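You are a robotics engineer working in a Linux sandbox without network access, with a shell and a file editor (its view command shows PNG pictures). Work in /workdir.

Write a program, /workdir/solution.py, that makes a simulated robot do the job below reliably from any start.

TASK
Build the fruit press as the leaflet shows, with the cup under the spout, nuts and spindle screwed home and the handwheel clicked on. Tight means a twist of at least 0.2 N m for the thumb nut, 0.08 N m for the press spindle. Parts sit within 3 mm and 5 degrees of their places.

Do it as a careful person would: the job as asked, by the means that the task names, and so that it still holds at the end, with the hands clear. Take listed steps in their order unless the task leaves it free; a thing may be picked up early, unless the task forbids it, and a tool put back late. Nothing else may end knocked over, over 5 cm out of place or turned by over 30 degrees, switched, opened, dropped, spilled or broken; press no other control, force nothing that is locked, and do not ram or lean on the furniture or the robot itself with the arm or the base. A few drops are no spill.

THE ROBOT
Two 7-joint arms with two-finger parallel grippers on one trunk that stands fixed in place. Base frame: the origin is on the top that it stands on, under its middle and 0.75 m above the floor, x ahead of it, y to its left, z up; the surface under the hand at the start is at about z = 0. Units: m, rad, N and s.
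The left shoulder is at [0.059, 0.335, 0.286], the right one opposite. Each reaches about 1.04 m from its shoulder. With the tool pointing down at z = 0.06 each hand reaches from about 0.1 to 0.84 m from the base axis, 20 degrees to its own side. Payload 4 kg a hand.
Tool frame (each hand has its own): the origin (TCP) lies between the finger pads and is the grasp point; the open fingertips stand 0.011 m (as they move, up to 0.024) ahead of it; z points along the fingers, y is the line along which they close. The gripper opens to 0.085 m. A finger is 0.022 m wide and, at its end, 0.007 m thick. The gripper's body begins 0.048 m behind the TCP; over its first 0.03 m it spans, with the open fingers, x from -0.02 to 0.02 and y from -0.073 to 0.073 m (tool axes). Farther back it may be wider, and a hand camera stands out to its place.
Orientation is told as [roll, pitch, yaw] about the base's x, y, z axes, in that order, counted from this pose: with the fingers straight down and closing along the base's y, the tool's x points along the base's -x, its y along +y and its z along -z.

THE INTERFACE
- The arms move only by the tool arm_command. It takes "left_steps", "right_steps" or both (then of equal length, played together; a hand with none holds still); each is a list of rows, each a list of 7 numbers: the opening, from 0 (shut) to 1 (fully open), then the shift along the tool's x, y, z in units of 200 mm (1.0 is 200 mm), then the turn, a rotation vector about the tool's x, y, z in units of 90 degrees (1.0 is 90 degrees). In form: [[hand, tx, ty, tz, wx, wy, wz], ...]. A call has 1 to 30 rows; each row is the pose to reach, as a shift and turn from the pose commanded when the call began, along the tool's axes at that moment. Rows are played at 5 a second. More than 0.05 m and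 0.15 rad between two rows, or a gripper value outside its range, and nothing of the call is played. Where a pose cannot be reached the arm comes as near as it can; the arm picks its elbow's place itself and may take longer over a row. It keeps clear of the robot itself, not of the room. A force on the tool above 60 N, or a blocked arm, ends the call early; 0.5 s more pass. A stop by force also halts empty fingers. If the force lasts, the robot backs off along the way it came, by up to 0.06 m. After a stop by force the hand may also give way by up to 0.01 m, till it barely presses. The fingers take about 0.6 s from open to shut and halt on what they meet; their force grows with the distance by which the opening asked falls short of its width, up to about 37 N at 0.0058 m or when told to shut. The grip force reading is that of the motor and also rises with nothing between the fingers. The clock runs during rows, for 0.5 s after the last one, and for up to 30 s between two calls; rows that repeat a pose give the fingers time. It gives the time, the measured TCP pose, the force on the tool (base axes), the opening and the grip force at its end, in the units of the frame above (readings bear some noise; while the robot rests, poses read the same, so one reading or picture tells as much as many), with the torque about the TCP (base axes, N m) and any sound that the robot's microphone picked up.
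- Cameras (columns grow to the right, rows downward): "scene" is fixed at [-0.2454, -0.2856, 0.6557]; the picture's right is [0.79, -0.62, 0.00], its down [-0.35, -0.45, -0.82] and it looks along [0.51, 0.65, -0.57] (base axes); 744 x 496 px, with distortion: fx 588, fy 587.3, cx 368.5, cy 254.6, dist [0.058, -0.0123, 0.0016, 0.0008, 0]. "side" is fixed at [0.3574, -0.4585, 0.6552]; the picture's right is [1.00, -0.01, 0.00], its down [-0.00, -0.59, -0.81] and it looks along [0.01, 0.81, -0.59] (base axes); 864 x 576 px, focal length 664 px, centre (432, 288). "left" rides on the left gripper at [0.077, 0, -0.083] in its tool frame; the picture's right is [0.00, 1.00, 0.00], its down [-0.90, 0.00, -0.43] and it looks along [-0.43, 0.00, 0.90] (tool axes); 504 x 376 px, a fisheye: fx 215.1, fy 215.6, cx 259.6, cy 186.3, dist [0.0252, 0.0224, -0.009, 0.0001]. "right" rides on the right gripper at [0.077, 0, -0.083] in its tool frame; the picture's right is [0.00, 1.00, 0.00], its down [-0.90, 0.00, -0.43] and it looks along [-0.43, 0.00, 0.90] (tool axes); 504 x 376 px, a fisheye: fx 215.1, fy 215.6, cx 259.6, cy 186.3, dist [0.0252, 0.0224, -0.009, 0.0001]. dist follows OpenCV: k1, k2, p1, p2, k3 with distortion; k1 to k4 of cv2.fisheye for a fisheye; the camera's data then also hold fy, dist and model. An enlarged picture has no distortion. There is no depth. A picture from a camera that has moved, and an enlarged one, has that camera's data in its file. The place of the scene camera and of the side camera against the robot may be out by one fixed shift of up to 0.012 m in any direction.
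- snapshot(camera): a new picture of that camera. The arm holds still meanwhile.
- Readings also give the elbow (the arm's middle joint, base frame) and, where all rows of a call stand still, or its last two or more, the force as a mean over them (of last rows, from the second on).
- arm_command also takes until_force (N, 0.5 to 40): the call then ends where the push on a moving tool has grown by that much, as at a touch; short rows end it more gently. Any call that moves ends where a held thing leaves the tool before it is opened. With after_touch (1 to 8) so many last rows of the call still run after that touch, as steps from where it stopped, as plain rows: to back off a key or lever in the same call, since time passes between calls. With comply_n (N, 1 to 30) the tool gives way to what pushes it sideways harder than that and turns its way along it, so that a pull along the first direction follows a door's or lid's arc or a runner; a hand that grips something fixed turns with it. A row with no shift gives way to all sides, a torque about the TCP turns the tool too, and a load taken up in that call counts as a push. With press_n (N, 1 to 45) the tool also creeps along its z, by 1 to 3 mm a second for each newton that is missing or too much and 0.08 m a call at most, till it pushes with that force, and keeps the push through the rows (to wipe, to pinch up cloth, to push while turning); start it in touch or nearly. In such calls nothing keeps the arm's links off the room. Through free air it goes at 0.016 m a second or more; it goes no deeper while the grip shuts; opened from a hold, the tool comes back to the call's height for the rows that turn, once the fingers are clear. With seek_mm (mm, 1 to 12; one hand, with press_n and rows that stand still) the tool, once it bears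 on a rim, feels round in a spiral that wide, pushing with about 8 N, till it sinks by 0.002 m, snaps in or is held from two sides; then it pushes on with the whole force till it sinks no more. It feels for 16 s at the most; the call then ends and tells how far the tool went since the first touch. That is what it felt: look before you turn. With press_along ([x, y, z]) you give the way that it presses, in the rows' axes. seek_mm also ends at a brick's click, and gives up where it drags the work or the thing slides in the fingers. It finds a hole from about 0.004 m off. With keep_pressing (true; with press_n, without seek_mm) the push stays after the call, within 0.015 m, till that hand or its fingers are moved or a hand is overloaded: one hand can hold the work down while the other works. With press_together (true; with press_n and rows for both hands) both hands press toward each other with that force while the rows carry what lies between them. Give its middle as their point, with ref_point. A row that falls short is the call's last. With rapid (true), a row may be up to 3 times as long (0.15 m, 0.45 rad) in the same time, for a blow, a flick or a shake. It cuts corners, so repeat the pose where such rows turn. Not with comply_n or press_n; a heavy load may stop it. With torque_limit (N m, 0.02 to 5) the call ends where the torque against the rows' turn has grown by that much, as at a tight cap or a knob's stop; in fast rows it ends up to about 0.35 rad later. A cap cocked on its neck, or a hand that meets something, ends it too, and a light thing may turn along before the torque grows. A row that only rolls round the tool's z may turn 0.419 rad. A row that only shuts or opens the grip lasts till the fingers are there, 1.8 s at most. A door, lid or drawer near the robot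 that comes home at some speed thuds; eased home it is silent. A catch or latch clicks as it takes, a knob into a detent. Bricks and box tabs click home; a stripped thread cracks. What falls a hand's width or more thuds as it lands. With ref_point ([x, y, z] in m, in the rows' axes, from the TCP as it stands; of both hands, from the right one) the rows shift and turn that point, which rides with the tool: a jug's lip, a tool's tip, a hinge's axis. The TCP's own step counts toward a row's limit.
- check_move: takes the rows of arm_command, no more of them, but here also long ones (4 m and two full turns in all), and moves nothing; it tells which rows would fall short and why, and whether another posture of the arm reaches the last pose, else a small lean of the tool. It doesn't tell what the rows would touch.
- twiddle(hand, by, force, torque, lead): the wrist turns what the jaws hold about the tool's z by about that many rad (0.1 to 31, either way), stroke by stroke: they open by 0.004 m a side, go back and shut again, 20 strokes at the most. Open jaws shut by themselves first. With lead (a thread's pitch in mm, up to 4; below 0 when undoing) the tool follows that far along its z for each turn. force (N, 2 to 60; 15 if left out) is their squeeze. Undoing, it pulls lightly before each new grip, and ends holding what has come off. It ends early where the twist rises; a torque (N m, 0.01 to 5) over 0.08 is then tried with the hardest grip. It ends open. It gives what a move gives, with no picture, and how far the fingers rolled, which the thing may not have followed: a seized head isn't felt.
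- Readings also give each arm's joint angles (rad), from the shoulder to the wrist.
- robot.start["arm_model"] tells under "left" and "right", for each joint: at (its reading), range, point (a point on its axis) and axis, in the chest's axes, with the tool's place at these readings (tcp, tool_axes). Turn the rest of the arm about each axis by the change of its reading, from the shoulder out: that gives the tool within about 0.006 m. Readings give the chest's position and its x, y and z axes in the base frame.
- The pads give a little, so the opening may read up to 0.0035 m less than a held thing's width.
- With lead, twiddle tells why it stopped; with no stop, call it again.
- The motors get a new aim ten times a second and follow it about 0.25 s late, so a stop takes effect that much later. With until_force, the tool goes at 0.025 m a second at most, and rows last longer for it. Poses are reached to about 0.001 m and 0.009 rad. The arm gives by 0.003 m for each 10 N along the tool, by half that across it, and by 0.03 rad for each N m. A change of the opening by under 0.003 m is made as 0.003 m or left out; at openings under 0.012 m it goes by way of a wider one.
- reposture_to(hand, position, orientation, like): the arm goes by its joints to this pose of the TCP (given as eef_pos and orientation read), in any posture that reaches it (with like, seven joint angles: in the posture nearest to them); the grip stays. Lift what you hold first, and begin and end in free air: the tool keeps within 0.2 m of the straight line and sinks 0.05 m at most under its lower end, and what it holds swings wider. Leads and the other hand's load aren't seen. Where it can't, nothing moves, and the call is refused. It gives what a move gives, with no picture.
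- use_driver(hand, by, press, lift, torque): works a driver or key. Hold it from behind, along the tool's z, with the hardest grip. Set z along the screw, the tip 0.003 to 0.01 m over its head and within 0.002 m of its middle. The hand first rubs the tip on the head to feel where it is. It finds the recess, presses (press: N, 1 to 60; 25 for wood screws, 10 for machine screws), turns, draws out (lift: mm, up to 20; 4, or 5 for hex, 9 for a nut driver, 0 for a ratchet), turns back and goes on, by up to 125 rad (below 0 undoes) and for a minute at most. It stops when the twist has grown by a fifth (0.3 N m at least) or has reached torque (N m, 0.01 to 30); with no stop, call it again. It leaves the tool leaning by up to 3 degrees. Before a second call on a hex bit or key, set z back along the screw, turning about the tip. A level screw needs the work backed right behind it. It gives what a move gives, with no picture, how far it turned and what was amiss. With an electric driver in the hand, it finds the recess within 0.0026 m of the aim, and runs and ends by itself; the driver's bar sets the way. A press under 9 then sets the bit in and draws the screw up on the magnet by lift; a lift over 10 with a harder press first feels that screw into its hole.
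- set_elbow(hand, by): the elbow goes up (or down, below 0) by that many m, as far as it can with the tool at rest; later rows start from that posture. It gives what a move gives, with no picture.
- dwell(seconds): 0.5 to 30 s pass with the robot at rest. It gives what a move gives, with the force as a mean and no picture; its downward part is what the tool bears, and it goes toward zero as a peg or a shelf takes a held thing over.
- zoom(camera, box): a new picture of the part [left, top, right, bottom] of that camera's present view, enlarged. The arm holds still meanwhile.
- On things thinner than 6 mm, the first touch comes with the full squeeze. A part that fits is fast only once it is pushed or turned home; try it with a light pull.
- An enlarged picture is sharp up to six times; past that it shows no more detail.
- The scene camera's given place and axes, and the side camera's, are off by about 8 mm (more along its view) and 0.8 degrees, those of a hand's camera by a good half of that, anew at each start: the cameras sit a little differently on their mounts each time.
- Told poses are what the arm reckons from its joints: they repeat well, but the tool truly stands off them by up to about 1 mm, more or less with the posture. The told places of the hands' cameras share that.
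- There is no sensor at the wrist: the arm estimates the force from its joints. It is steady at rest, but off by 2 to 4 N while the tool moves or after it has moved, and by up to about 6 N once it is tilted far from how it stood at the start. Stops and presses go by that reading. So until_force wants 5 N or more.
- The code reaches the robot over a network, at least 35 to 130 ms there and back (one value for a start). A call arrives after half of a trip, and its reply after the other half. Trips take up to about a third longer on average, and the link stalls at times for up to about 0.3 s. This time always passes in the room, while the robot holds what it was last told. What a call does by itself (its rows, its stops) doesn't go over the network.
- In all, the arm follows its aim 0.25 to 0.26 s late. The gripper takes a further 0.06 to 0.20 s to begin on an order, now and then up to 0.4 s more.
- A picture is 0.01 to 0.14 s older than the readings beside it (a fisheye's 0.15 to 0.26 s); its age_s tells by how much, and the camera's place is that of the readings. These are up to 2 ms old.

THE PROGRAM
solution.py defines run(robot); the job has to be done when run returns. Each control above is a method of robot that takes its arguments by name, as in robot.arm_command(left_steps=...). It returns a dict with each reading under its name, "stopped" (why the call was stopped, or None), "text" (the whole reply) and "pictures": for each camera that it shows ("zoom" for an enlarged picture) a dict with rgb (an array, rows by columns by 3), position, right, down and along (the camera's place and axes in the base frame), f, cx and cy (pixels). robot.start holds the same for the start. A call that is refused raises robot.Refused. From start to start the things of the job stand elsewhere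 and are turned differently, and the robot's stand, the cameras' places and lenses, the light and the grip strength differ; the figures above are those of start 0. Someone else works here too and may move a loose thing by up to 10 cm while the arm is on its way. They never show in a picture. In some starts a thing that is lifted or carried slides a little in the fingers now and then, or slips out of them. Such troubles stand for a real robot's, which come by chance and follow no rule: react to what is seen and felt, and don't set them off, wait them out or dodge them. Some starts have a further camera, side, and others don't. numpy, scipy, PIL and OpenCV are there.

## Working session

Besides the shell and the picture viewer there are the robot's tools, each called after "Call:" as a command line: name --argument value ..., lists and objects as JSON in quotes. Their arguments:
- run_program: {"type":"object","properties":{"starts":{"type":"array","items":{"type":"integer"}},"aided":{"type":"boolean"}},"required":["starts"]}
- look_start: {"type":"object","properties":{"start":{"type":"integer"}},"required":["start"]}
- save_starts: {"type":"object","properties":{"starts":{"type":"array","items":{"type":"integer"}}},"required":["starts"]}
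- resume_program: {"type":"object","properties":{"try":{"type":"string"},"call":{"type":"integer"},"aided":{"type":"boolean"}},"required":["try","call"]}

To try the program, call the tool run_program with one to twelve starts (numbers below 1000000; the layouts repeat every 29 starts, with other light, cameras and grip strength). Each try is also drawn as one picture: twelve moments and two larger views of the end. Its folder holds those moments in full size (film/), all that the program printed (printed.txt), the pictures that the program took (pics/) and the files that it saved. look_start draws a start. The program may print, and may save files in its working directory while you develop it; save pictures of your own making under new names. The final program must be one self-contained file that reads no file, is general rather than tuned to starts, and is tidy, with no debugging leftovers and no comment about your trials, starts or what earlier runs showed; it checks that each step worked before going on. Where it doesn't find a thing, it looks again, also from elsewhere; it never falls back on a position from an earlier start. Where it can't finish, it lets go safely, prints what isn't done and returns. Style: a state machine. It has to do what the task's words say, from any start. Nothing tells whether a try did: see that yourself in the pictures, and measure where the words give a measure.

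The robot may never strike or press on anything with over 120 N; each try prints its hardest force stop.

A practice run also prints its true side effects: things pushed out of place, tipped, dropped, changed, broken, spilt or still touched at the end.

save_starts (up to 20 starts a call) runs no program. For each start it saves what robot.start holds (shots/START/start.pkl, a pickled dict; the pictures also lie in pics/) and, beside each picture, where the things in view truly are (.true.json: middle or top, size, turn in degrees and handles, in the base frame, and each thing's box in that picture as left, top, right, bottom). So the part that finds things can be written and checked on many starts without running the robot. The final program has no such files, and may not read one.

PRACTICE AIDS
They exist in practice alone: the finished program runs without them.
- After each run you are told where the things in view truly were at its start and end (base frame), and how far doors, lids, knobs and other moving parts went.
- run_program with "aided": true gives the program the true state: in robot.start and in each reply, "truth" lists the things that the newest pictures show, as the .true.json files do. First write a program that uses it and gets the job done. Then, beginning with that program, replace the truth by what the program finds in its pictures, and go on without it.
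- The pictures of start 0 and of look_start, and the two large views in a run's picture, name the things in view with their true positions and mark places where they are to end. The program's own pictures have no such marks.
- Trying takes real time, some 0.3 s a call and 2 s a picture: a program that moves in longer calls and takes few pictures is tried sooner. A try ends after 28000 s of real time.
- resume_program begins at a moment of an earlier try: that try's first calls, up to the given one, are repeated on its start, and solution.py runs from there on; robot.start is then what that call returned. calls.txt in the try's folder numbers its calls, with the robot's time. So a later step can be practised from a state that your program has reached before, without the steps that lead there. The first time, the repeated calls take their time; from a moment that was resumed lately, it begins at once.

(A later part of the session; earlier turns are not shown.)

```bash
cd /workdir; ls runs/043_start24/pics | grep -v json | sed -n '255,365p' | tr '\n' ' '; echo; sed -n '830,866p' runs/043_start24/calls.txt | tr '\n' ';'; echo; sed -n '983,1130p' runs/043_start24/calls.txt | tr '\n' ';' | cut -c1-4500; wc -l src/*.py
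```

```text
729_zoom.png 737_zoom.png 741_zoom.png 748_zoom.png 754_zoom.png 761_zoom.png 765_zoom.png 769_zoom.png 770_zoom.png 776_zoom.png 777_zoom.png 783_zoom.png 785_zoom.png 786_zoom.png 792_zoom.png 800_zoom.png 804_zoom.png 807_zoom.png 810_zoom.png 813_zoom.png 816_zoom.png 819_zoom.png 823_zoom.png 826_zoom.png 829_zoom.png 832_zoom.png 835_zoom.png 838_zoom.png 840_zoom.png 841_zoom.png 847_zoom.png 851_zoom.png 865_zoom.png 870_zoom.png 872_zoom.png 876_zoom.png 877_zoom.png 878_zoom.png 879_zoom.png 880_zoom.png 881_zoom.png 883_zoom.png 884_zoom.png 885_zoom.png 886_zoom.png 887_zoom.png 888_zoom.png 893_zoom.png 894_zoom.png 895_zoom.png 896_zoom.png 897_zoom.png 898_zoom.png 901_zoom.png 902_zoom.png 903_zoom.png 904_zoom.png 905_zoom.png 906_zoom.png 910_zoom.png 911_zoom.png 912_zoom.png 913_zoom.png 914_zoom.png 915_zoom.png 921_zoom.png 925_zoom.png 928_zoom.png 930_zoom.png 935_zoom.png 936_zoom.png 937_zoom.png 938_zoom.png 939_zoom.png 940_zoom.png 942_zoom.png 943_zoom.png 944_zoom.png 945_zoom.png 946_zoom.png 947_zoom.png 952_zoom.png 953_zoom.png 954_zoom.png 955_zoom.png 956_zoom.png 957_zoom.png 960_zoom.png 961_zoom.png 962_zoom.png 963_zoom.png 964_zoom.png 965_zoom.png 968_zoom.png 969_zoom.png 970_zoom.png 971_zoom.png 972_zoom.png 973_zoom.png 977_zoom.png 980_zoom.png 982_zoom.png 986_zoom.png 988_zoom.png 990_zoom.png 993_zoom.png 995_zoom.png 997_zoom.png 
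830 1666.6 s reposture_to;831 1669.7 s reposture_to;832 1669.8 s zoom;833 1669.9 s zoom;834 1670.0 s zoom;835 1670.1 s zoom;836 1670.2 s zoom;837 1670.4 s zoom;838 1673.2 s reposture_to;839 1675.6 s reposture_to;840 1675.7 s zoom;841 1675.8 s zoom;842 1675.9 s zoom;843 1676.0 s zoom;844 1676.2 s zoom;845 1676.3 s zoom;846 1677.7 s arm_command;847 1680.5 s reposture_to;848 1683.1 s reposture_to;849 1683.2 s zoom;850 1683.3 s zoom;851 1683.5 s zoom;852 1683.6 s zoom;853 1683.7 s zoom;854 1683.8 s zoom;855 1696.7 s arm_command;856 1698.3 s arm_command;857 1700.9 s reposture_to;858 1703.3 s reposture_to;859 1705.5 s arm_command;860 1705.6 s zoom;861 1707.7 s arm_command;862 1709.4 s arm_command;863 1711.6 s reposture_to;864 1711.7 s zoom;865 1718.3 s reposture_to;866 1724.5 s reposture_to;
983 2009.1 s reposture_to;984 2009.2 s zoom;985 2016.0 s reposture_to;986 2022.4 s reposture_to;987 2022.5 s zoom;988 2025.3 s arm_command;989 2032.0 s reposture_to;990 2033.6 s arm_command;991 2037.4 s reposture_to;992 2040.8 s reposture_to;993 2040.9 s zoom;994 2043.3 s arm_command;995 2044.5 s arm_command;996 2045.7 s arm_command;997 2046.9 s arm_command;998 2048.2 s arm_command;999 2048.3 s zoom;1000 2050.5 s arm_command;1001 2052.6 s reposture_to;1002 2052.7 s zoom;1003 2055.1 s arm_command;1004 2056.3 s arm_command;1005 2057.6 s arm_command;1006 2058.8 s arm_command;1007 2060.0 s arm_command;1008 2060.1 s zoom;1009 2062.3 s arm_command;1010 2066.6 s reposture_to;1011 2070.2 s reposture_to;1012 2071.8 s arm_command;1013 2075.3 s reposture_to;1014 2078.4 s reposture_to;1015 2078.5 s zoom;1016 2080.8 s arm_command;1017 2082.0 s arm_command;1018 2083.2 s arm_command;1019 2084.4 s arm_command;1020 2085.7 s arm_command;1021 2085.8 s zoom;1022 2087.5 s arm_command;1023 2089.8 s arm_command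;1024 2091.4 s arm_command;1025 2093.0 s arm_command;1026 2094.8 s arm_command;1027 2098.3 s reposture_to;1028 2101.3 s reposture_to;1029 2103.0 s arm_command;1030 2109.0 s reposture_to;1031 2110.4 s arm_command;1032 2110.5 s zoom;1033 2117.4 s reposture_to;1034 2123.8 s reposture_to;1035 2123.9 s zoom;1036 2130.7 s reposture_to;1037 2130.8 s zoom;1038 2164.1 s reposture_to;1039 2165.7 s arm_command;1040 2170.4 s reposture_to;1041 2170.5 s zoom;1042 2177.2 s reposture_to;1043 2183.6 s reposture_to;1044 2183.7 s zoom;1045 2190.9 s reposture_to;1046 2191.0 s zoom;1047 2212.5 s arm_command;1048 2214.7 s reposture_to;1049 2217.7 s reposture_to;1050 2217.8 s zoom;1051 2217.9 s zoom;1052 2218.1 s zoom;1053 2218.2 s zoom;1054 2218.3 s zoom;1055 2218.4 s zoom;1056 2221.3 s reposture_to;1057 2221.4 s zoom;1058 2221.5 s zoom;1059 2221.7 s zoom;1060 2221.8 s zoom;1061 2221.9 s zoom;1062 2222.0 s zoom;1063 2225.1 s reposture_to;1064 2227.1 s reposture_to;1065 2230.2 s reposture_to;1066 2233.1 s reposture_to;1067 2233.2 s zoom;1068 2233.3 s zoom;1069 2233.4 s zoom;1070 2233.5 s zoom;1071 2233.6 s zoom;1072 2233.7 s zoom;1073 2236.6 s reposture_to;1074 2239.2 s reposture_to;1075 2239.3 s zoom;1076 2239.4 s zoom;1077 2239.5 s zoom;1078 2239.7 s zoom;1079 2239.8 s zoom;1080 2239.9 s zoom;1081 2243.2 s reposture_to;1082 2246.1 s reposture_to;1083 2246.2 s zoom;1084 2246.3 s zoom;1085 2246.4 s zoom;1086 2246.5 s zoom;1087 2246.6 s zoom;1088 2246.7 s zoom;1089 2257.7 s reposture_to;1090 2260.2 s reposture_to;1091 2262.9 s reposture_to;1092 2263.0 s zoom;1093 2269.7 s reposture_to;1094 2275.9 s reposture_to;1095 2276.1 s zoom;1096 2282.7 s reposture_to;1097 2282.8 s zoom;1098 2309.1 s reposture_to;1099 2313.4 s reposture_to;1100 2313.5 s zoom;1101 2320.0 s reposture_to;1102 2320.1 s zoom;1103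 2325.9 s reposture_to;1104 2326.1 s zoom;1105 2332.8 s reposture_to;1106 2338.1 s reposture_to;1107 2338.2 s zoom;1108 2344.9 s reposture_to;1109 2345.0 s zoom;1110 2351.5 s reposture_to;1111 2351.6 s zoom;1112 2372.5 s reposture_to;1113 2375.7 s reposture_to;1114 2378.9 s reposture_to;1115 2379.0 s zoom;1116 2386.7 s reposture_to;1117 2388.5 s reposture_to;1118 2388.7 s zoom;1119 2395.5 s reposture_to;1120 2401.9 s reposture_to;1121 2403.3 s arm_command;1122 2403.4 s zoom;1123 2413.9 s reposture_to;
   104 src/a_geometry.py
   263 src/b_shapes.py
   274 src/c_vision.py
   172 src/d_arms.py
   137 src/e_space.py
   179 src/f_parts.py
   307 src/g_search.py
   156 src/h_plan.py
   527 src/i_builder.py
  2119 total
```

```bash
cd /workdir; cat src/i_builder.py | sed -n 1,420p
```

```text
# -------------------------------------------------------------------------------- state machine

LOOKOUTS = [("left", 440, 100), ("left", 255, 290), ("left", 440, 500), ("left", 255, 700), ("right", 255, -80), ("right", 440, -300), ("right", 255, -520)]
INVENTORY = [STAND, PAN, FULL_RACK, *[STAVE] * 6, YOKE, HOOP, PLUNGER, HOLDER, CUP, WHEEL, NUT, NUT, SPINDLE]
ATTEMPTS, SEARCHES, SETBACKS = 14, 4, 40


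class State(Enum):
    SURVEY = auto()
    CALIBRATE = auto()
    TAKE_STOCK = auto()
    CHOOSE = auto()
    REVIEW = auto()
    SEARCH = auto()
    APPROACH = auto()
    GRIP = auto()
    CARRY = auto()
    SEAT = auto()
    PUT_DOWN = auto()
    CHECK = auto()
    SCREW = auto()
    PRESS = auto()
    RECOVER = auto()
    FINISH = auto()


class Builder:
    """The state machine: each state is the method of its name, which returns the next state."""

    def __init__(self, robot):
        self.robot, self.table, self.steps = robot, Table(), leaflet_steps()
        self.hands = {side: Hand(robot, side) for side in SHOULDERS}
        self.hand, self.parked = self.hands["left"], set()
        self.scans, self.doubts = [], []
        self.surveyed = self.clicked = False
        self.setbacks = self.searches = self.reviews = 0
        self.stand = self.step = self.part = self.transfer = self.place = self.hold = self.first_hold = None

    def run(self):
        state = State.SURVEY
        while state:
            try:
                state = getattr(self, state.name.lower())()
            except (Setback, self.robot.Refused) as setback:
                print(f"{state.name.lower()}: {setback}")
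                self.setbacks += 1
                if state is State.FINISH:
                    break
                if isinstance(setback, Slipped):
                    self.hand.held_width, self.part.pose = None, self.hand.tool @ self.hold
                    self.table.lose(self.part)
                state = State.RECOVER if self.setbacks < SETBACKS else State.FINISH
        undone = [step.name for step in self.steps if not step.done]
        print("Not done: " + ", ".join(undone) if undone else "The fruit press is built.")

    # Moving

    def space(self):
        held = [self.part] if self.hand.held_width else []
        return Space(self.table.heights(without=held), self.table.corner, {side: hand.joints for side, hand in self.hands.items()})

    def skin(self):
        skin = hand_skin(self.hand.gap)
        return np.r_[skin, apply(self.hold, self.part.kind.shape.skin)] if self.hand.held_width else skin

    def travel(self, joints):
        """Takes the working arm to a posture; returns whether there is a clear way."""
        hand = self.hand
        route = next(self.space().routes(hand.side, hand.joints, joints, self.skin()), None)
        if route is None:
            return False
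        self.parked.discard(hand.side)
        rise, postures = route
        if rise:
            hand.move(raised(hand.aim, rise), settle=0)
        for station in postures:
            start = hand.joints
            pieces = int((abs(station - start) / (0.9, 0.9, 0.9, 0.9, 0.9, 0.9, 2.5)).max()) + 1
            for piece in range(1, pieces + 1):
                hand.swing(start + (station - start) * piece / pieces)
        if abs(postures[-1] - joints).max() > 0.01:
            hand.move(forward(hand.side, joints)[2])
        return True

    def reach(self, tool):
        """Takes the working hand to a pose; returns whether it has room there and on the way."""
        found = self.space().reach(self.hand.side, tool, self.skin())
        return bool(found) and found[1] > -3 and self.travel(found[0])

    def go(self, *tools):
        """Takes the working hand to the first of some poses that it can reach."""
        if not any(map(self.reach, tools)):
            raise Setback("the hand has no room where it is to go")

    def park(self, side):
        if side not in self.parked:
            self.hand = self.hands[side]
            if not self.travel(PARKED):
                raise Setback("there is no clear way for the arm")
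            self.parked.add(side)

    def use(self, side):
        """Works with one hand from now on, with the other arm out of its way."""
        self.park("right" if side == "left" else "left")
        self.hand = self.hands[side]
        return self.hand

    def bring(self, tools, sides, opening, room=3):
        """Brings a hand, opened as asked, to whichever of some poses with their costs is easiest; returns whether it could.

        tools gives the poses for an arm.
        """
        space, options = self.space(), []
        space.postures = dict.fromkeys(SHOULDERS, PARKED)
        for side in sides:
            for cost, tool in tools(side):
                found = space.reach(side, tool, hand_skin(opening))
                if found and found[1] > room:
                    options.append((cost + strain(found[0]) - min(found[1], 20) + 2 * (side != self.hand.side), side, found[0]))
        for _, side, joints in sorted(options, key=itemgetter(0))[:2]:
            self.use(side).set_opening(opening)
            if self.travel(joints):
                return True
        return False

    def face(self, point, yaw, distance, sides, opening=FULL_OPENING):
        """Points a hand's camera at a point from one side; returns whether it could."""
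        tools = []
        for pitch in (0, -12, 12, 24):
            camera = pointing(yaw, pitch) @ CAMERA_MOUNT
            tools.append((abs(pitch) / 6, shift(*point) @ frame(axes=camera[:3, :3]) @ shift(z=-distance) @ inv(CAMERA_MOUNT)))
        return self.bring(lambda side: tools, sides, opening, room=18)

    # Seeing

    def scan(self):
        """Pictures the whole table from above."""
        self.scans = []
        for side, x, y in LOOKOUTS:
            camera = pointing(180, (440 - x) / 20) @ CAMERA_MOUNT
            camera[:3, 3] = x, y, 650 - x / 4
            if y < self.table.corner[1] - 110:
                self.use(side).set_opening(FULL_OPENING)
                if self.reach(camera @ inv(CAMERA_MOUNT)):
                    self.scans.append(self.hand.look_about())
                    if not self.surveyed:
                        self.table.find_walls(self.scans[-1])

    def discover(self, thing, rests):
        """Looks for a lost thing in the scans; returns whether it is there."""
        table = self.table
        if not table.adopt(thing, table.search_scans(thing, rests, self.scans)):
            return False
        if thing.kind is FULL_RACK:
            thing.kind = RACK
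            for stave, slot in zip([other for other in table.lost if other.kind is STAVE], RACK_SLOTS):
                table.put(stave, thing.pose @ slot, thing)
        return True

    def measure(self, thing, doubt, reaches, view=None, least=CONVINCING, **options):
        """Looks at a thing and corrects its pose; returns whether it is there."""
        view = view or self.hand.look(thing.middle, thing.kind.shape.radius + reaches[0] + 10)
        merit, pose = self.table.match(thing, [view], doubt, reaches, **options)
        if merit > least:
            self.table.move(thing, pose)
        return merit > least

    def missing(self, thing):
        self.table.refute(thing)
        raise Setback(f"the {thing.kind.name} is not where it seemed to be")

    def measure_held(self):
        """Sees how the part sits in the fingers, where it can only slide and turn between the pads."""
        tool, part = self.hand.tool, self.part
        for _ in range(3):
            view = self.hand.look(apply(tool @ self.hold, part.kind.shape.centre), part.kind.shape.radius + 14)
            part.pose = tool @ self.first_hold
            self.measure(part, IN_HAND, COARSE[1:], view, plane=tool @ turn("x", 90), slides=[way * tool[:3, 2] for way in range(3, 16, 3)])
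            self.hold = inv(tool) @ part.pose
            if part.is_at(tool @ self.first_hold, 2.5, 3):
                break
            self.first_hold = self.hold

    def measure_base(self):
        """Looks at where the step's part is to go; returns whether its base is there."""
        if self.hand.held_width:
            self.part.pose = self.hand.tool @ self.hold
        base, before = self.base, self.base.pose
        place = (before @ self.step.place)[:3, 3]
        view = self.hand.look(np.r_[place[:2], (place[2] + before[2, 3]) / 2 + 10], self.step.focus)
        there = self.measure(base, STEADY, FINE, view, least=FAINT)
        if base.on and not base.is_at(before, 6, 7):
            base.on = None
            raise Setback(f"the {base.kind.name} has left its place")
        return there

    def doubt(self, point):
        """Has a place looked at from all sides before the work goes on."""
        if all(norm(point[:2] - other[:2]) > 70 for other in self.doubts):
            self.doubts.append(np.r_[point[:2], 90 if norm(point[:2] - self.stand.middle[:2]) < 120 else 25])
        return State.CHOOSE

    # Keeping track

    @property
    def base(self):
        """What the present step's part goes on."""
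        return next((step.part for step in self.steps if step.kind is self.step.base), self.stand)

    @property
    def goal(self):
        """Where the held part is to come to rest."""
        return self.base.pose @ self.place if self.transfer.final else self.transfer.goal

    def leans_in_slot(self):
        """Whether the part is a stave with its foot in its slot, so that it is worth trying to set it upright there."""
        part, step = self.part, self.step
        low = part.bottom < (self.base.pose @ step.place)[2, 3] + 4.5
        return part.kind is STAVE and self.transfer.final and low and part.is_at(self.goal, 9, 16) and step.attempts < ATTEMPTS / 2

    def loose_parts(self):
        placed = [step.part for step in self.steps]
        return [thing for thing in self.table.things if thing.kind.pinches and thing not in placed]

    def next_step(self):
        """The first step that is not done, after taking back those whose part has left its place."""
        for step in self.steps:
            if step.part and not step.part.on:
                step.part, step.done = None, False
        return next((step for step in self.steps if not step.done), None)

    def complete(self, how):
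        step = self.step
        step.done, step.part.pose = True, self.base.pose @ step.place
        print(f"{step.name}: {how}")
        following = self.next_step()
        return self.doubt(self.stand.middle) if following is None or following.kind is HOOP else State.CHOOSE

    def errands(self, goal):
        """What may be moved for the present step, the most wanted first: parts with their goal, or with None to put them aside."""
        step, loose = self.step, self.loose_parts()
        placed = [other for other in self.steps if other.part]
        later = [other.part for other in self.steps[self.steps.index(step):] if other.part]
        on_top = [other.part for other in placed if other.kind is placed[-1].kind and not other.perch]
        if later and later[-1].kind is not step.kind:
            return [(part, None) for part in on_top]
        strays = [part for part in loose if not part.on and part.bottom > 6 and norm((part.middle - self.stand.middle)[:2]) < 130]
        wanted = sorted(strays, key=lambda part: -part.middle[2]) or sorted(
            (part for part in loose if part.kind is step.kind), key=lambda part: (bool(part.on), norm(part.middle - goal[:3, 3])))
        if not wanted:
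            return []

        def gap(part):
            if part in later and not strays:
                return norm((part.middle - goal[:3, 3])[:2])
            return wanted[0].kind.shape.distances(apply(inv(wanted[0].pose) @ part.pose, part.kind.shape.skin)).min()

        in_the_way = sorted((part for part in loose + (on_top if strays else later) if part not in wanted and gap(part) < 50), key=gap)
        return [(part, goal if part.kind is step.kind else None) for part in wanted] + [(part, None) for part in in_the_way]

    # The states

    def survey(self):
        table = self.table
        table.things, table.lost = [], [Thing(kind, shift()) for kind in INVENTORY]
        self.stand = table.lost[0]
        for hand in self.hands.values():
            hand.lens.error = np.zeros(6)
        if not self.setbacks:
            table.find_walls([self.hand.look(apply(self.hand.tool @ CAMERA_MOUNT, (0, 0, 100)), 110)])
        self.scan()
        table.find_leaflets(sum(self.scans, []))
        if not self.discover(self.stand, STAND.rests):
            raise Setback("the stand is not to be seen")
        table.map_clutter(sum(self.scans, []))
        return State.CALIBRATE

    def calibrate(self):
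        stand = self.stand
        for side in ("right", "left"):
            hand, views, finger_views = self.use(side), [], []
            for yaw, distance, opening in ((60, 330, 85), (140, 410, 50), (220, 330, 20), (300, 410, 85)):
                if self.face(apply(stand.pose, (15, 0, 60)), bearing(side, stand.pose) + yaw + 25 * self.setbacks, distance, [side], opening):
                    views.append(hand.look(stand.middle, 150))
                hand.set_opening(opening)
                finger_views.append(hand.look(apply(hand.tool, (11, 0, 0)), opening / 2 + 22))
            for _ in range(2):
                stand.pose = calibrate(hand.lens, finger_views, STAND.shape, stand.pose, views)
                _, pose = self.table.match(stand, views, LEVEL, FINE, lookalikes=True) if views else (0, stand.pose)
                stand.pose = flat(*pose[:2, 3], yaw_of(pose))
            if any(judge(STAND, stand.pose, [view], STEADY, FINE, [])[0] < CONVINCING for view in views):
                self.missing(stand)
        return State.TAKE_STOCK

    def take_stock(self):
        table = self.table
        table.things = [self.stand]
        table.find_leaflets(sum(self.scans, []))
        for thing in table.lost:
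            thing.pose = self.stand.pose
        for thing in table.lost[:]:
            if thing.kind is not STAVE:
                self.discover(thing, thing.kind.rests[:1])
        table.map_clutter(sum(self.scans, []))
        self.surveyed = True
        return State.CHOOSE

    def choose(self):
        if self.doubts:
            return State.REVIEW
        if not any(thing.kind.pinches for thing in self.table.lost):
            self.searches = 0
        elif self.searches < SEARCHES:
            return State.SEARCH
        step = self.step = self.next_step()
        if step is None or step.attempts > ATTEMPTS:
            return State.FINISH
        place = self.base.pose @ step.place
        step.part = step.part or next((part for part in self.loose_parts() if part.kind is step.kind and part.sits_at(place, step.perch)), None)
        step.attempts += 1
        if step.part:
            step.part.on = self.base
            return State.SCREW if step.lead else State.PRESS if step.perch else self.complete("in place")
        errands = self.errands(raised(place, step.perch))
        for part, goal in errands:
            self.transfer = Planner(self.table, part, step.failures, step.daring).best(goal)
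            if self.transfer:
                self.part, part.pose, self.place = part, self.transfer.source, inv(self.base.pose) @ self.transfer.goal
                return State.APPROACH
        self.part = errands[0][0] if errands else next((part for part in self.loose_parts() if part.kind is step.kind), None)
        step.attempts, step.daring = step.attempts + 2, step.daring + 9
        raise Setback(f"no hand can take the {step.kind.name} to its place")

    def review(self):
        point, views = self.doubts.pop(0), []
        self.reviews += 1
        for yaw in 47 * self.reviews + np.array([0, 120, 240]):
            if any(self.face(point, yaw + change, 400, SHOULDERS) for change in (0, 35, -35)):
                views.append(self.hand.look(point, 190))
        if views:
            self.table.review(views, point)
            for thing in self.table.lost[:]:
                if thing.kind.pinches:
                    self.table.find(thing, views, point, 210)
        return State.CHOOSE

    def search(self):
        """Looks for the lost parts all over the table, and every other time about the things that hide most."""
        print("looking for the " + ", the ".join(thing.kind.name for thing in self.table.lost))
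        self.searches += 1
        if self.searches % 2:
            self.scan()
            for thing in self.table.lost[:]:
                if thing in self.table.lost:
                    self.discover(thing, thing.kind.rests)
        else:
            for thing in [self.stand, *self.table.all(RACK), *self.table.lost]:
                self.doubt(thing.middle)
        return State.CHOOSE

    def approach(self):
        hand, part = self.use(self.transfer.side), self.part
        hand.set_opening(self.transfer.pinch.opening)
        ready = part.pose @ self.transfer.grip @ shift(z=-Planner.BACK_OFF)
        self.go(*(raised(ready, height) for height in (max(25, 125 - ready[2, 3]), 70, 140)))
        if not self.measure(part, LEVEL, COARSE, lookalikes=True):
            self.missing(part)
        return State.GRIP if part.is_at(self.transfer.source, 6, 8) else State.CHOOSE

    def grip(self):
        hand, part, pinch, grip = self.hand, self.part, self.transfer.pinch, self.transfer.grip
        ready = grip @ shift(z=-Planner.BACK_OFF)
        hand.home_in(part.pose @ ready)
        if not self.measure(part, LEVEL, FINE):
            self.missing(part)
        if not part.is_at(self.transfer.source, 8, 10):
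            hand.rise(50)
            return State.CHOOSE
        hand.home_in(part.pose @ ready)
        hand.feel(hand.aim @ shift(z=Planner.BACK_OFF))
        if norm(hand.tool[:3, 3] - (part.pose @ grip)[:3, 3]) > 4:
            raise Setback(f"the fingers met something on their way round the {part.kind.name}")
        hand.set_opening(0)
        if not hand.holds(pinch.width):
            hand.set_opening(pinch.opening)
            self.table.refute(part)
            raise Setback(f"the fingers did not close on the {part.kind.name}")
        hand.held_width, part.on = hand.gap, None
        self.hold = self.first_hold = twist(untwist(inv(hand.tool) @ part.pose @ grip) * (1, 0, 1, 0, 1, 0)) @ inv(grip)
        if self.leans_in_slot():
            part.pose = part.nearest(self.goal)
            hand.feel(part.pose @ inv(self.hold), pace=2)
            return State.CHECK
        beside = ndimage.maximum_filter(self.table.heights(without=[part]), 3)[cells_of(apply(part.pose, part.kind.shape.skin))]
        if beside.max() > part.top + 20:
            hand.feel(part.pose @ ready)
        if hand.feel(raised(hand.aim, np.clip(beside.max() - part.bottom + 12, 35, 90)), force=25):
            part.pose = hand.tool @ self.hold
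            hand.set_opening(pinch.opening)
            raise Setback(f"the {part.kind.name} is caught")
        return State.CARRY

    def carry(self):
        self.measure_held()
        self.go(raised(self.goal, self.step.hover - self.step.perch + 30 if self.transfer.final else 25) @ inv(self.hold))
        return State.SEAT if self.transfer.final else State.PUT_DOWN

    def seat(self):
        hand, step = self.hand, self.step
        hover = step.hover - step.perch

        def shortfall():
            return (hand.tool @ self.hold)[2, 3] - self.goal[2, 3] - step.drop

        if not self.measure_base():
            raise Setback(f"the {step.base.name} is not where it was")
        for attempt in range(3):
            self.measure_held()
```

```bash
cd /workdir; sed -n 420,530p src/i_builder.py; cat src/f_parts.py
```

```text
            self.measure_held()
            hand.home_in(raised(self.goal, hover) @ inv(self.hold))
            self.measure_base()
            self.measure_held()
            hand.home_in(raised(self.goal, hover) @ inv(self.hold))
            hand.feel(raised(hand.aim, (step.drop or -3) - hover), force=8, pace=3)
            if 4 < shortfall() < (hover if attempt else hover - 14):
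                hand.play([hand.aim] * 4, press_n=9, seek_mm=4, press_along=(-hand.aim[2, :3]).tolist())
            if shortfall() < 4:
                self.part.pose = raised(hand.tool @ self.hold, -step.drop - shortfall())
                return State.CHECK
            hand.rise(hover - step.drop - shortfall() + 5)
        raise Setback(f"the {step.name} does not go into its place")

    def put_down(self):
        hand = self.hand
        self.measure_held()
        if not hand.feel(raised(self.goal, 12) @ inv(self.hold)):
            hand.feel(raised(hand.aim, -17), force=6, pace=2.5)
        self.part.pose = self.goal
        return State.CHECK

    def check(self):
        hand, part, final = self.hand, self.part, self.transfer.final
        hand.set_opening(self.transfer.pinch.opening)
        if not final:
            hand.move(hand.aim @ shift(z=-20), pace=8)
        hand.rise(45)
        if not self.measure(part, SEATED if final else LEVEL, COARSE, leaning=final):
            self.missing(part)
        return self.doubt(part.middle) if final and not part.sits_at(self.goal) else State.CHOOSE

    def screw(self):
        step, part = self.step, self.step.part
        pinch = part.kind.pinches[0]
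        height = pinch.grip(0, pinch.reach)[2, 3]

        def over(side, lift=0.0):
            """The tool at the end of a stroke."""
            return shift(*part.middle[:2], part.bottom + height + lift) @ pointing(bearing(side, part.pose) + 90)

        if not self.bring(lambda side: [(0, over(side, 45))], SHOULDERS, pinch.opening):
            raise Setback(f"no hand reaches the {step.name}")
        hand, side = self.hand, self.hand.side
        self.measure_base()
        if not self.measure(part, SEATED, FINE):
            raise Setback(f"the {step.name} is not where it was")
        hand.home_in(over(side, 22))
        self.measure(part, SEATED, FINE)
        hand.home_in(over(side))
        tight = False
        for _ in range(int(2 * step.perch / step.lead) + 8):
            rolls = np.arange(yaw_of(inv(over(side)) @ hand.aim), -180, -23)
            hand.play([over(side) @ turn("z", roll) for roll in (*rolls, -180, -180)])
            stopped = hand.call("twiddle", hand=side, by=np.pi, lead=step.lead, torque=step.torque)
            hand.opening, tight = hand.gap, stopped and "twist" in hand.reply["stopped"]
            self.measure(part, (0.3, 0.3, 3, 0.3, 0.3, 0.1), FINE)
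            if stopped:
                break
        hand.rise(45)
        self.measure_base()
        if not (self.measure(part, LOOSE, FINE) and tight and part.sits_at(self.base.pose @ step.place)):
            raise Setback(f"the {step.name} is not home and tight")
        return self.complete("screwed home")

    def press(self):
        step, part = self.step, self.step.part
        cap = apply(part.pose, (0, 0, 18 + fingertip(0)))
        if not self.bring(lambda side: [(0, shift(*cap) @ shift(z=35) @ pointing(yaw)) for yaw in range(0, 360, 30)], SHOULDERS, 0):
            raise Setback(f"no hand reaches the {step.name}")
        hand = self.hand
        hand.home_in(frame(cap + (0, 0, 8), hand.aim[:3, :3]))
        hand.feel(raised(hand.aim, -14), force=8, pace=3)
        hand.play([hand.aim] * 12, press_n=min(27 + 3 * step.attempts, 45))
        self.clicked |= bool(hand.reply.get("heard"))
        hand.rise(40)
        hand.set_opening(FULL_OPENING)
        self.measure_base()
        place = self.base.pose @ step.place
        if not (self.measure(part, LOOSE, FINE) and part.sits_at(place) and (self.clicked or part.is_at(place, 1.2, 5))):
            raise Setback(f"the {step.name} has not clicked on")
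        return self.complete("clicked on")

    def recover(self):
        """Backs off, puts a held part aside, and has the place of the setback looked at."""
        hand = self.hand
        if hand.tool[2, 3] < 300:
            hand.rise(40)
        if not self.surveyed:
            return State.SURVEY
        self.doubt(hand.tool[:3, 3] if hand.held_width or not self.part else self.part.middle)
        if self.transfer:
            self.step.failures.append(self.transfer)
        if not hand.held_width:
            return State.CHOOSE
        spot = Planner(self.table, self.part).aside(self.transfer, self.hold, hand.tool[:3, 3])
        self.transfer = replace(self.transfer, goal=self.transfer.source if spot is None else spot, final=False)
        return State.CARRY

    def finish(self):
        hand = self.hand
        if hand.held_width:
            hand.feel(raised(hand.aim, -hand.tool[2, 3]), force=6)
            hand.set_opening(self.transfer.pinch.opening)
            hand.rise(50)
        for side in (hand.side, *SHOULDERS):
            self.park(side)
        return None


# ---------------------------------------------------------------------------------------- parts


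@dataclass(eq=False)
class Pinch:
    """Where the pads meet a part: they close along the y axis of the place, and their tips pass it by up to reach.

    They come down its z axis, or pitched from it by up to the sweep.
    """

    place: np.ndarray
    width: float
    play: float
    reach: float
    cost: float = 0.0
    sweep: int = 144

    @property
    def opening(self):
        return min(self.width + 2 * self.play, FULL_OPENING)

    def grip(self, pitch, depth):
        """The tool's pose in the part's frame."""
        return self.place @ pointing(0, pitch) @ shift(z=depth - fingertip(self.width))


@dataclass(eq=False)
class Kind:
    """A sort of thing: its shape, how often it repeats itself round its z axis, how it can lie and be held."""

    name: str
    shape: Shape
    symmetry: int
    rests: list
    pinches: list = field(default_factory=list)
    reversible: bool = False
    lookalikes: list = field(default_factory=list)

    def turns(self):
        """The changes of pose that leave it as it is."""
        ends = [np.eye(4), shift(z=2 * self.shape.centre[2]) @ OVERTURNED][:1 + self.reversible]
        return [end @ turn("z", 360 * k / self.symmetry) for end in ends for k in range(self.symmetry)]

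    @functools.lru_cache(maxsize=None)
    def admits(self, pinch, pitch, depth):
        """Whether the open hand is clear of it in a grip."""
        return self.shape.distances(apply(pinch.grip(pitch, depth), hand_skin(pinch.opening))).min() > -0.5

    def resting(self, rest):
        """The pose on the table with the middle over the origin."""
        pose = rest @ shift(*-self.shape.centre)
        return raised(pose, -apply(pose, self.shape.vertices)[:, 2].min())


ROUND = 24
UPRIGHT, ON_FACE, ON_SIDE, OVERTURNED = np.eye(4), turn("x", 90), turn("y", 90), turn("y", 180)
SPOUT_UP = turn("y", -60)  # Let go like this, the pan settles upright.
STAND = Kind("stand", stand_shape(), 1, [UPRIGHT], lookalikes=[turn("z", 180)])
LEAFLET = Kind("leaflet", leaflet_shape(), 1, [UPRIGHT])
RACK = Kind("rack", rack_shape(False), 2, [UPRIGHT])
FULL_RACK = Kind("rack", rack_shape(True), 2, [UPRIGHT])
HOLDER = Kind("holder", holder_shape(), ROUND, [UPRIGHT])
CUP = Kind("cup", cup_shape(), ROUND, [UPRIGHT, ON_SIDE, OVERTURNED], [Pinch(shift(z=21), 42, 9, 7)],
           lookalikes=[shift(z=38.6) @ OVERTURNED])
PAN = Kind("pan", pan_shape(), 1, [UPRIGHT, OVERTURNED, SPOUT_UP],
           [*(Pinch(turn("z", azimuth) @ flat(60.6, 0, yaw, 18), 3.5, 2, 6.5) for azimuth in (180, 120, -120, 60, -60) for yaw in (90, -90)),
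            *(Pinch(flat(77, 0, yaw, 7) @ OVERTURNED, 23.6, 6, 6, cost=6) for yaw in (0, 180))],
           lookalikes=[turn("z", azimuth) for azimuth in range(60, 360, 60)])
STAVE = Kind("stave", stave_shape(), 2, [UPRIGHT, ON_FACE, ON_SIDE],
             [Pinch(shift(z=60), 8, 7, 8), Pinch(flat(0, 0, 90, 60), 36, 6, 8, cost=3), Pinch(flat(0, 0, 90, 40), 36, 5, 6, cost=8),
              Pinch(shift(z=35) @ ON_FACE, 70, 5, 6, cost=10)],
             reversible=True)
HOOP = Kind("hoop", hoop_shape(), 6, [UPRIGHT, OVERTURNED, ON_FACE],
            [*(Pinch(turn("z", 30) @ flat(42.5, 0, yaw, 13), 12, 5, 4.5, sweep=84) for yaw in (90, -90)),
             *(Pinch(turn("z", 30) @ flat(46.75, 0, yaw) @ OVERTURNED, 3.5, 5, 6, cost=6, sweep=72) for yaw in (90, -90))],
            lookalikes=[shift(z=16) @ OVERTURNED])
PLUNGER = Kind("plunger", plunger_shape(), ROUND, [UPRIGHT, turn("y", 111)], [Pinch(shift(z=68), 18, 8, 7)])
YOKE = Kind("yoke", yoke_shape(), 2, [UPRIGHT, OVERTURNED, ON_FACE, ON_SIDE],
            [*(Pinch(shift(x, 0, 10), 30, 8, 7, cost=abs(x) / 6) for x in (0, 35, -35)),
             *(Pinch(shift(x, 0, 8) @ ON_FACE, 16, 8, 7, cost=6) for x in (30, -30))])
NUT = Kind("nut", nut_shape(), ROUND, [UPRIGHT, OVERTURNED, ON_SIDE], [Pinch(shift(z=10.5), 27.6, 8, 7.5)],
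           lookalikes=[shift(z=16) @ OVERTURNED])
SPINDLE = Kind("spindle", spindle_shape(), ROUND, [ON_SIDE],
               [Pinch(shift(z=33.5), 28, 8, 5.5), *(Pinch(shift(z=27) @ turn("x", roll), 54, 6, 6, cost=8) for roll in (90, -90))],
               lookalikes=[shift(z=67) @ OVERTURNED])
WHEEL = Kind("handwheel", wheel_shape(), ROUND, [UPRIGHT, OVERTURNED, ON_SIDE], [Pinch(shift(z=9), 55, 9, 6)],
             lookalikes=[shift(z=18) @ OVERTURNED])


@dataclass(eq=False)
class Thing:
    """A thing on the table, or in its place on another one."""

    kind: Kind
    pose: np.ndarray
    on: "Thing" = None

    @property
    def body(self):
        return self.kind.shape, self.pose

    @property
    def middle(self):
        return apply(self.pose, self.kind.shape.centre)

    @property
    def bottom(self):
        return apply(self.pose, self.kind.shape.vertices)[:, 2].min()

    @property
    def top(self):
        return apply(self.pose, self.kind.shape.vertices)[:, 2].max()

    def rides_on(self, other):
        return self.on is not None and (self.on is other or self.on.rides_on(other))

    def distance_from(self, pose):
        """How far (mm and degrees) it is from a pose, or from the nearest one that looks the same."""
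        shifted = norm(self.middle - apply(pose, self.kind.shape.centre))
        if self.kind.symmetry == ROUND:
            return shifted, min(angle_between((self.pose @ same)[:3, 2], pose[:3, 2]) for same in self.kind.turns[::ROUND])
        return shifted, np.degrees(min(norm(untwist(inv(pose) @ self.pose @ same)[3:]) for same in self.kind.turns))

    def nearest(self, pose):
        """Of the poses that look the same as a given one, that which is turned least from its own."""
        return max((pose @ same for same in self.kind.turns), key=lambda alike: (alike * self.pose)[:3, :3].sum())

    def is_at(self, pose, millimetres, degrees):
        return bool(np.less(self.distance_from(pose), (millimetres, degrees)).all())

    def sits_at(self, pose, perch=0.0):
        """Whether it stands in a place or up to its perch above it; heights are seen less well than the rest."""
        height = self.middle[2] - apply(pose, self.kind.shape.centre)[2]
        return -6 < height < perch + 4.5 and self.is_at(raised(pose, height), 2.8, 4.5)


@dataclass(eq=False)
class Step:
    """One step of the leaflet: a part's place on a base thing, and how it gets there.

    The part is let down from the hover height, after a look at the base within the focus radius. One
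    that has to be screwed or pressed home first comes to rest by its perch above the place. One whose
    grip would get in the way is let go by its drop above it.
    """

    name: str
    kind: Kind
    base: Kind
    place: np.ndarray
    hover: float
    focus: float
    perch: float = 0.0
    lead: float = 0.0
    torque: float = 0.0
    drop: float = 0.0
    part: Thing = None
    done: bool = False
    attempts: int = 0
    daring: int = 0
    failures: list = field(default_factory=list)


def leaflet_steps():
    """The staves by the posts come first, while they can be held by their edges."""
    slots = [turn("z", azimuth) @ flat(STAVE_RADIUS, 0, 90, 4) for azimuth in (90, -90, 150, -150, 30, -30)]
    return [
        Step("cup", CUP, STAND, shift(SEAT_X, 0, 14), 10, 70),
        Step("pan", PAN, STAND, shift(z=PLATFORM), 14, 100),
        *(Step(f"stave {number}", STAVE, PAN, slot, 22, 55) for number, slot in enumerate(slots, 1)),
        Step("hoop", HOOP, PAN, shift(z=61), 19, 85, drop=5.5),
        Step("plunger", PLUNGER, HOOP, shift(z=-45), 68, 75),
        Step("yoke", YOKE, STAND, flat(0, 0, 90, POST_TOP), 42, 130),
        *(Step(f"thumb nut {number}", NUT, YOKE, shift(x, 0, 16), 28, 70, 8.4, 1.25, 0.3) for number, x in ((1, POST_Y), (2, -POST_Y))),
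        Step("spindle", SPINDLE, YOKE, shift(z=-5.5), 36, 70, 12.2, 3.0, 0.15),
        Step("handwheel", WHEEL, YOKE, shift(z=36), 22, 90, 2.8),
    ]
```

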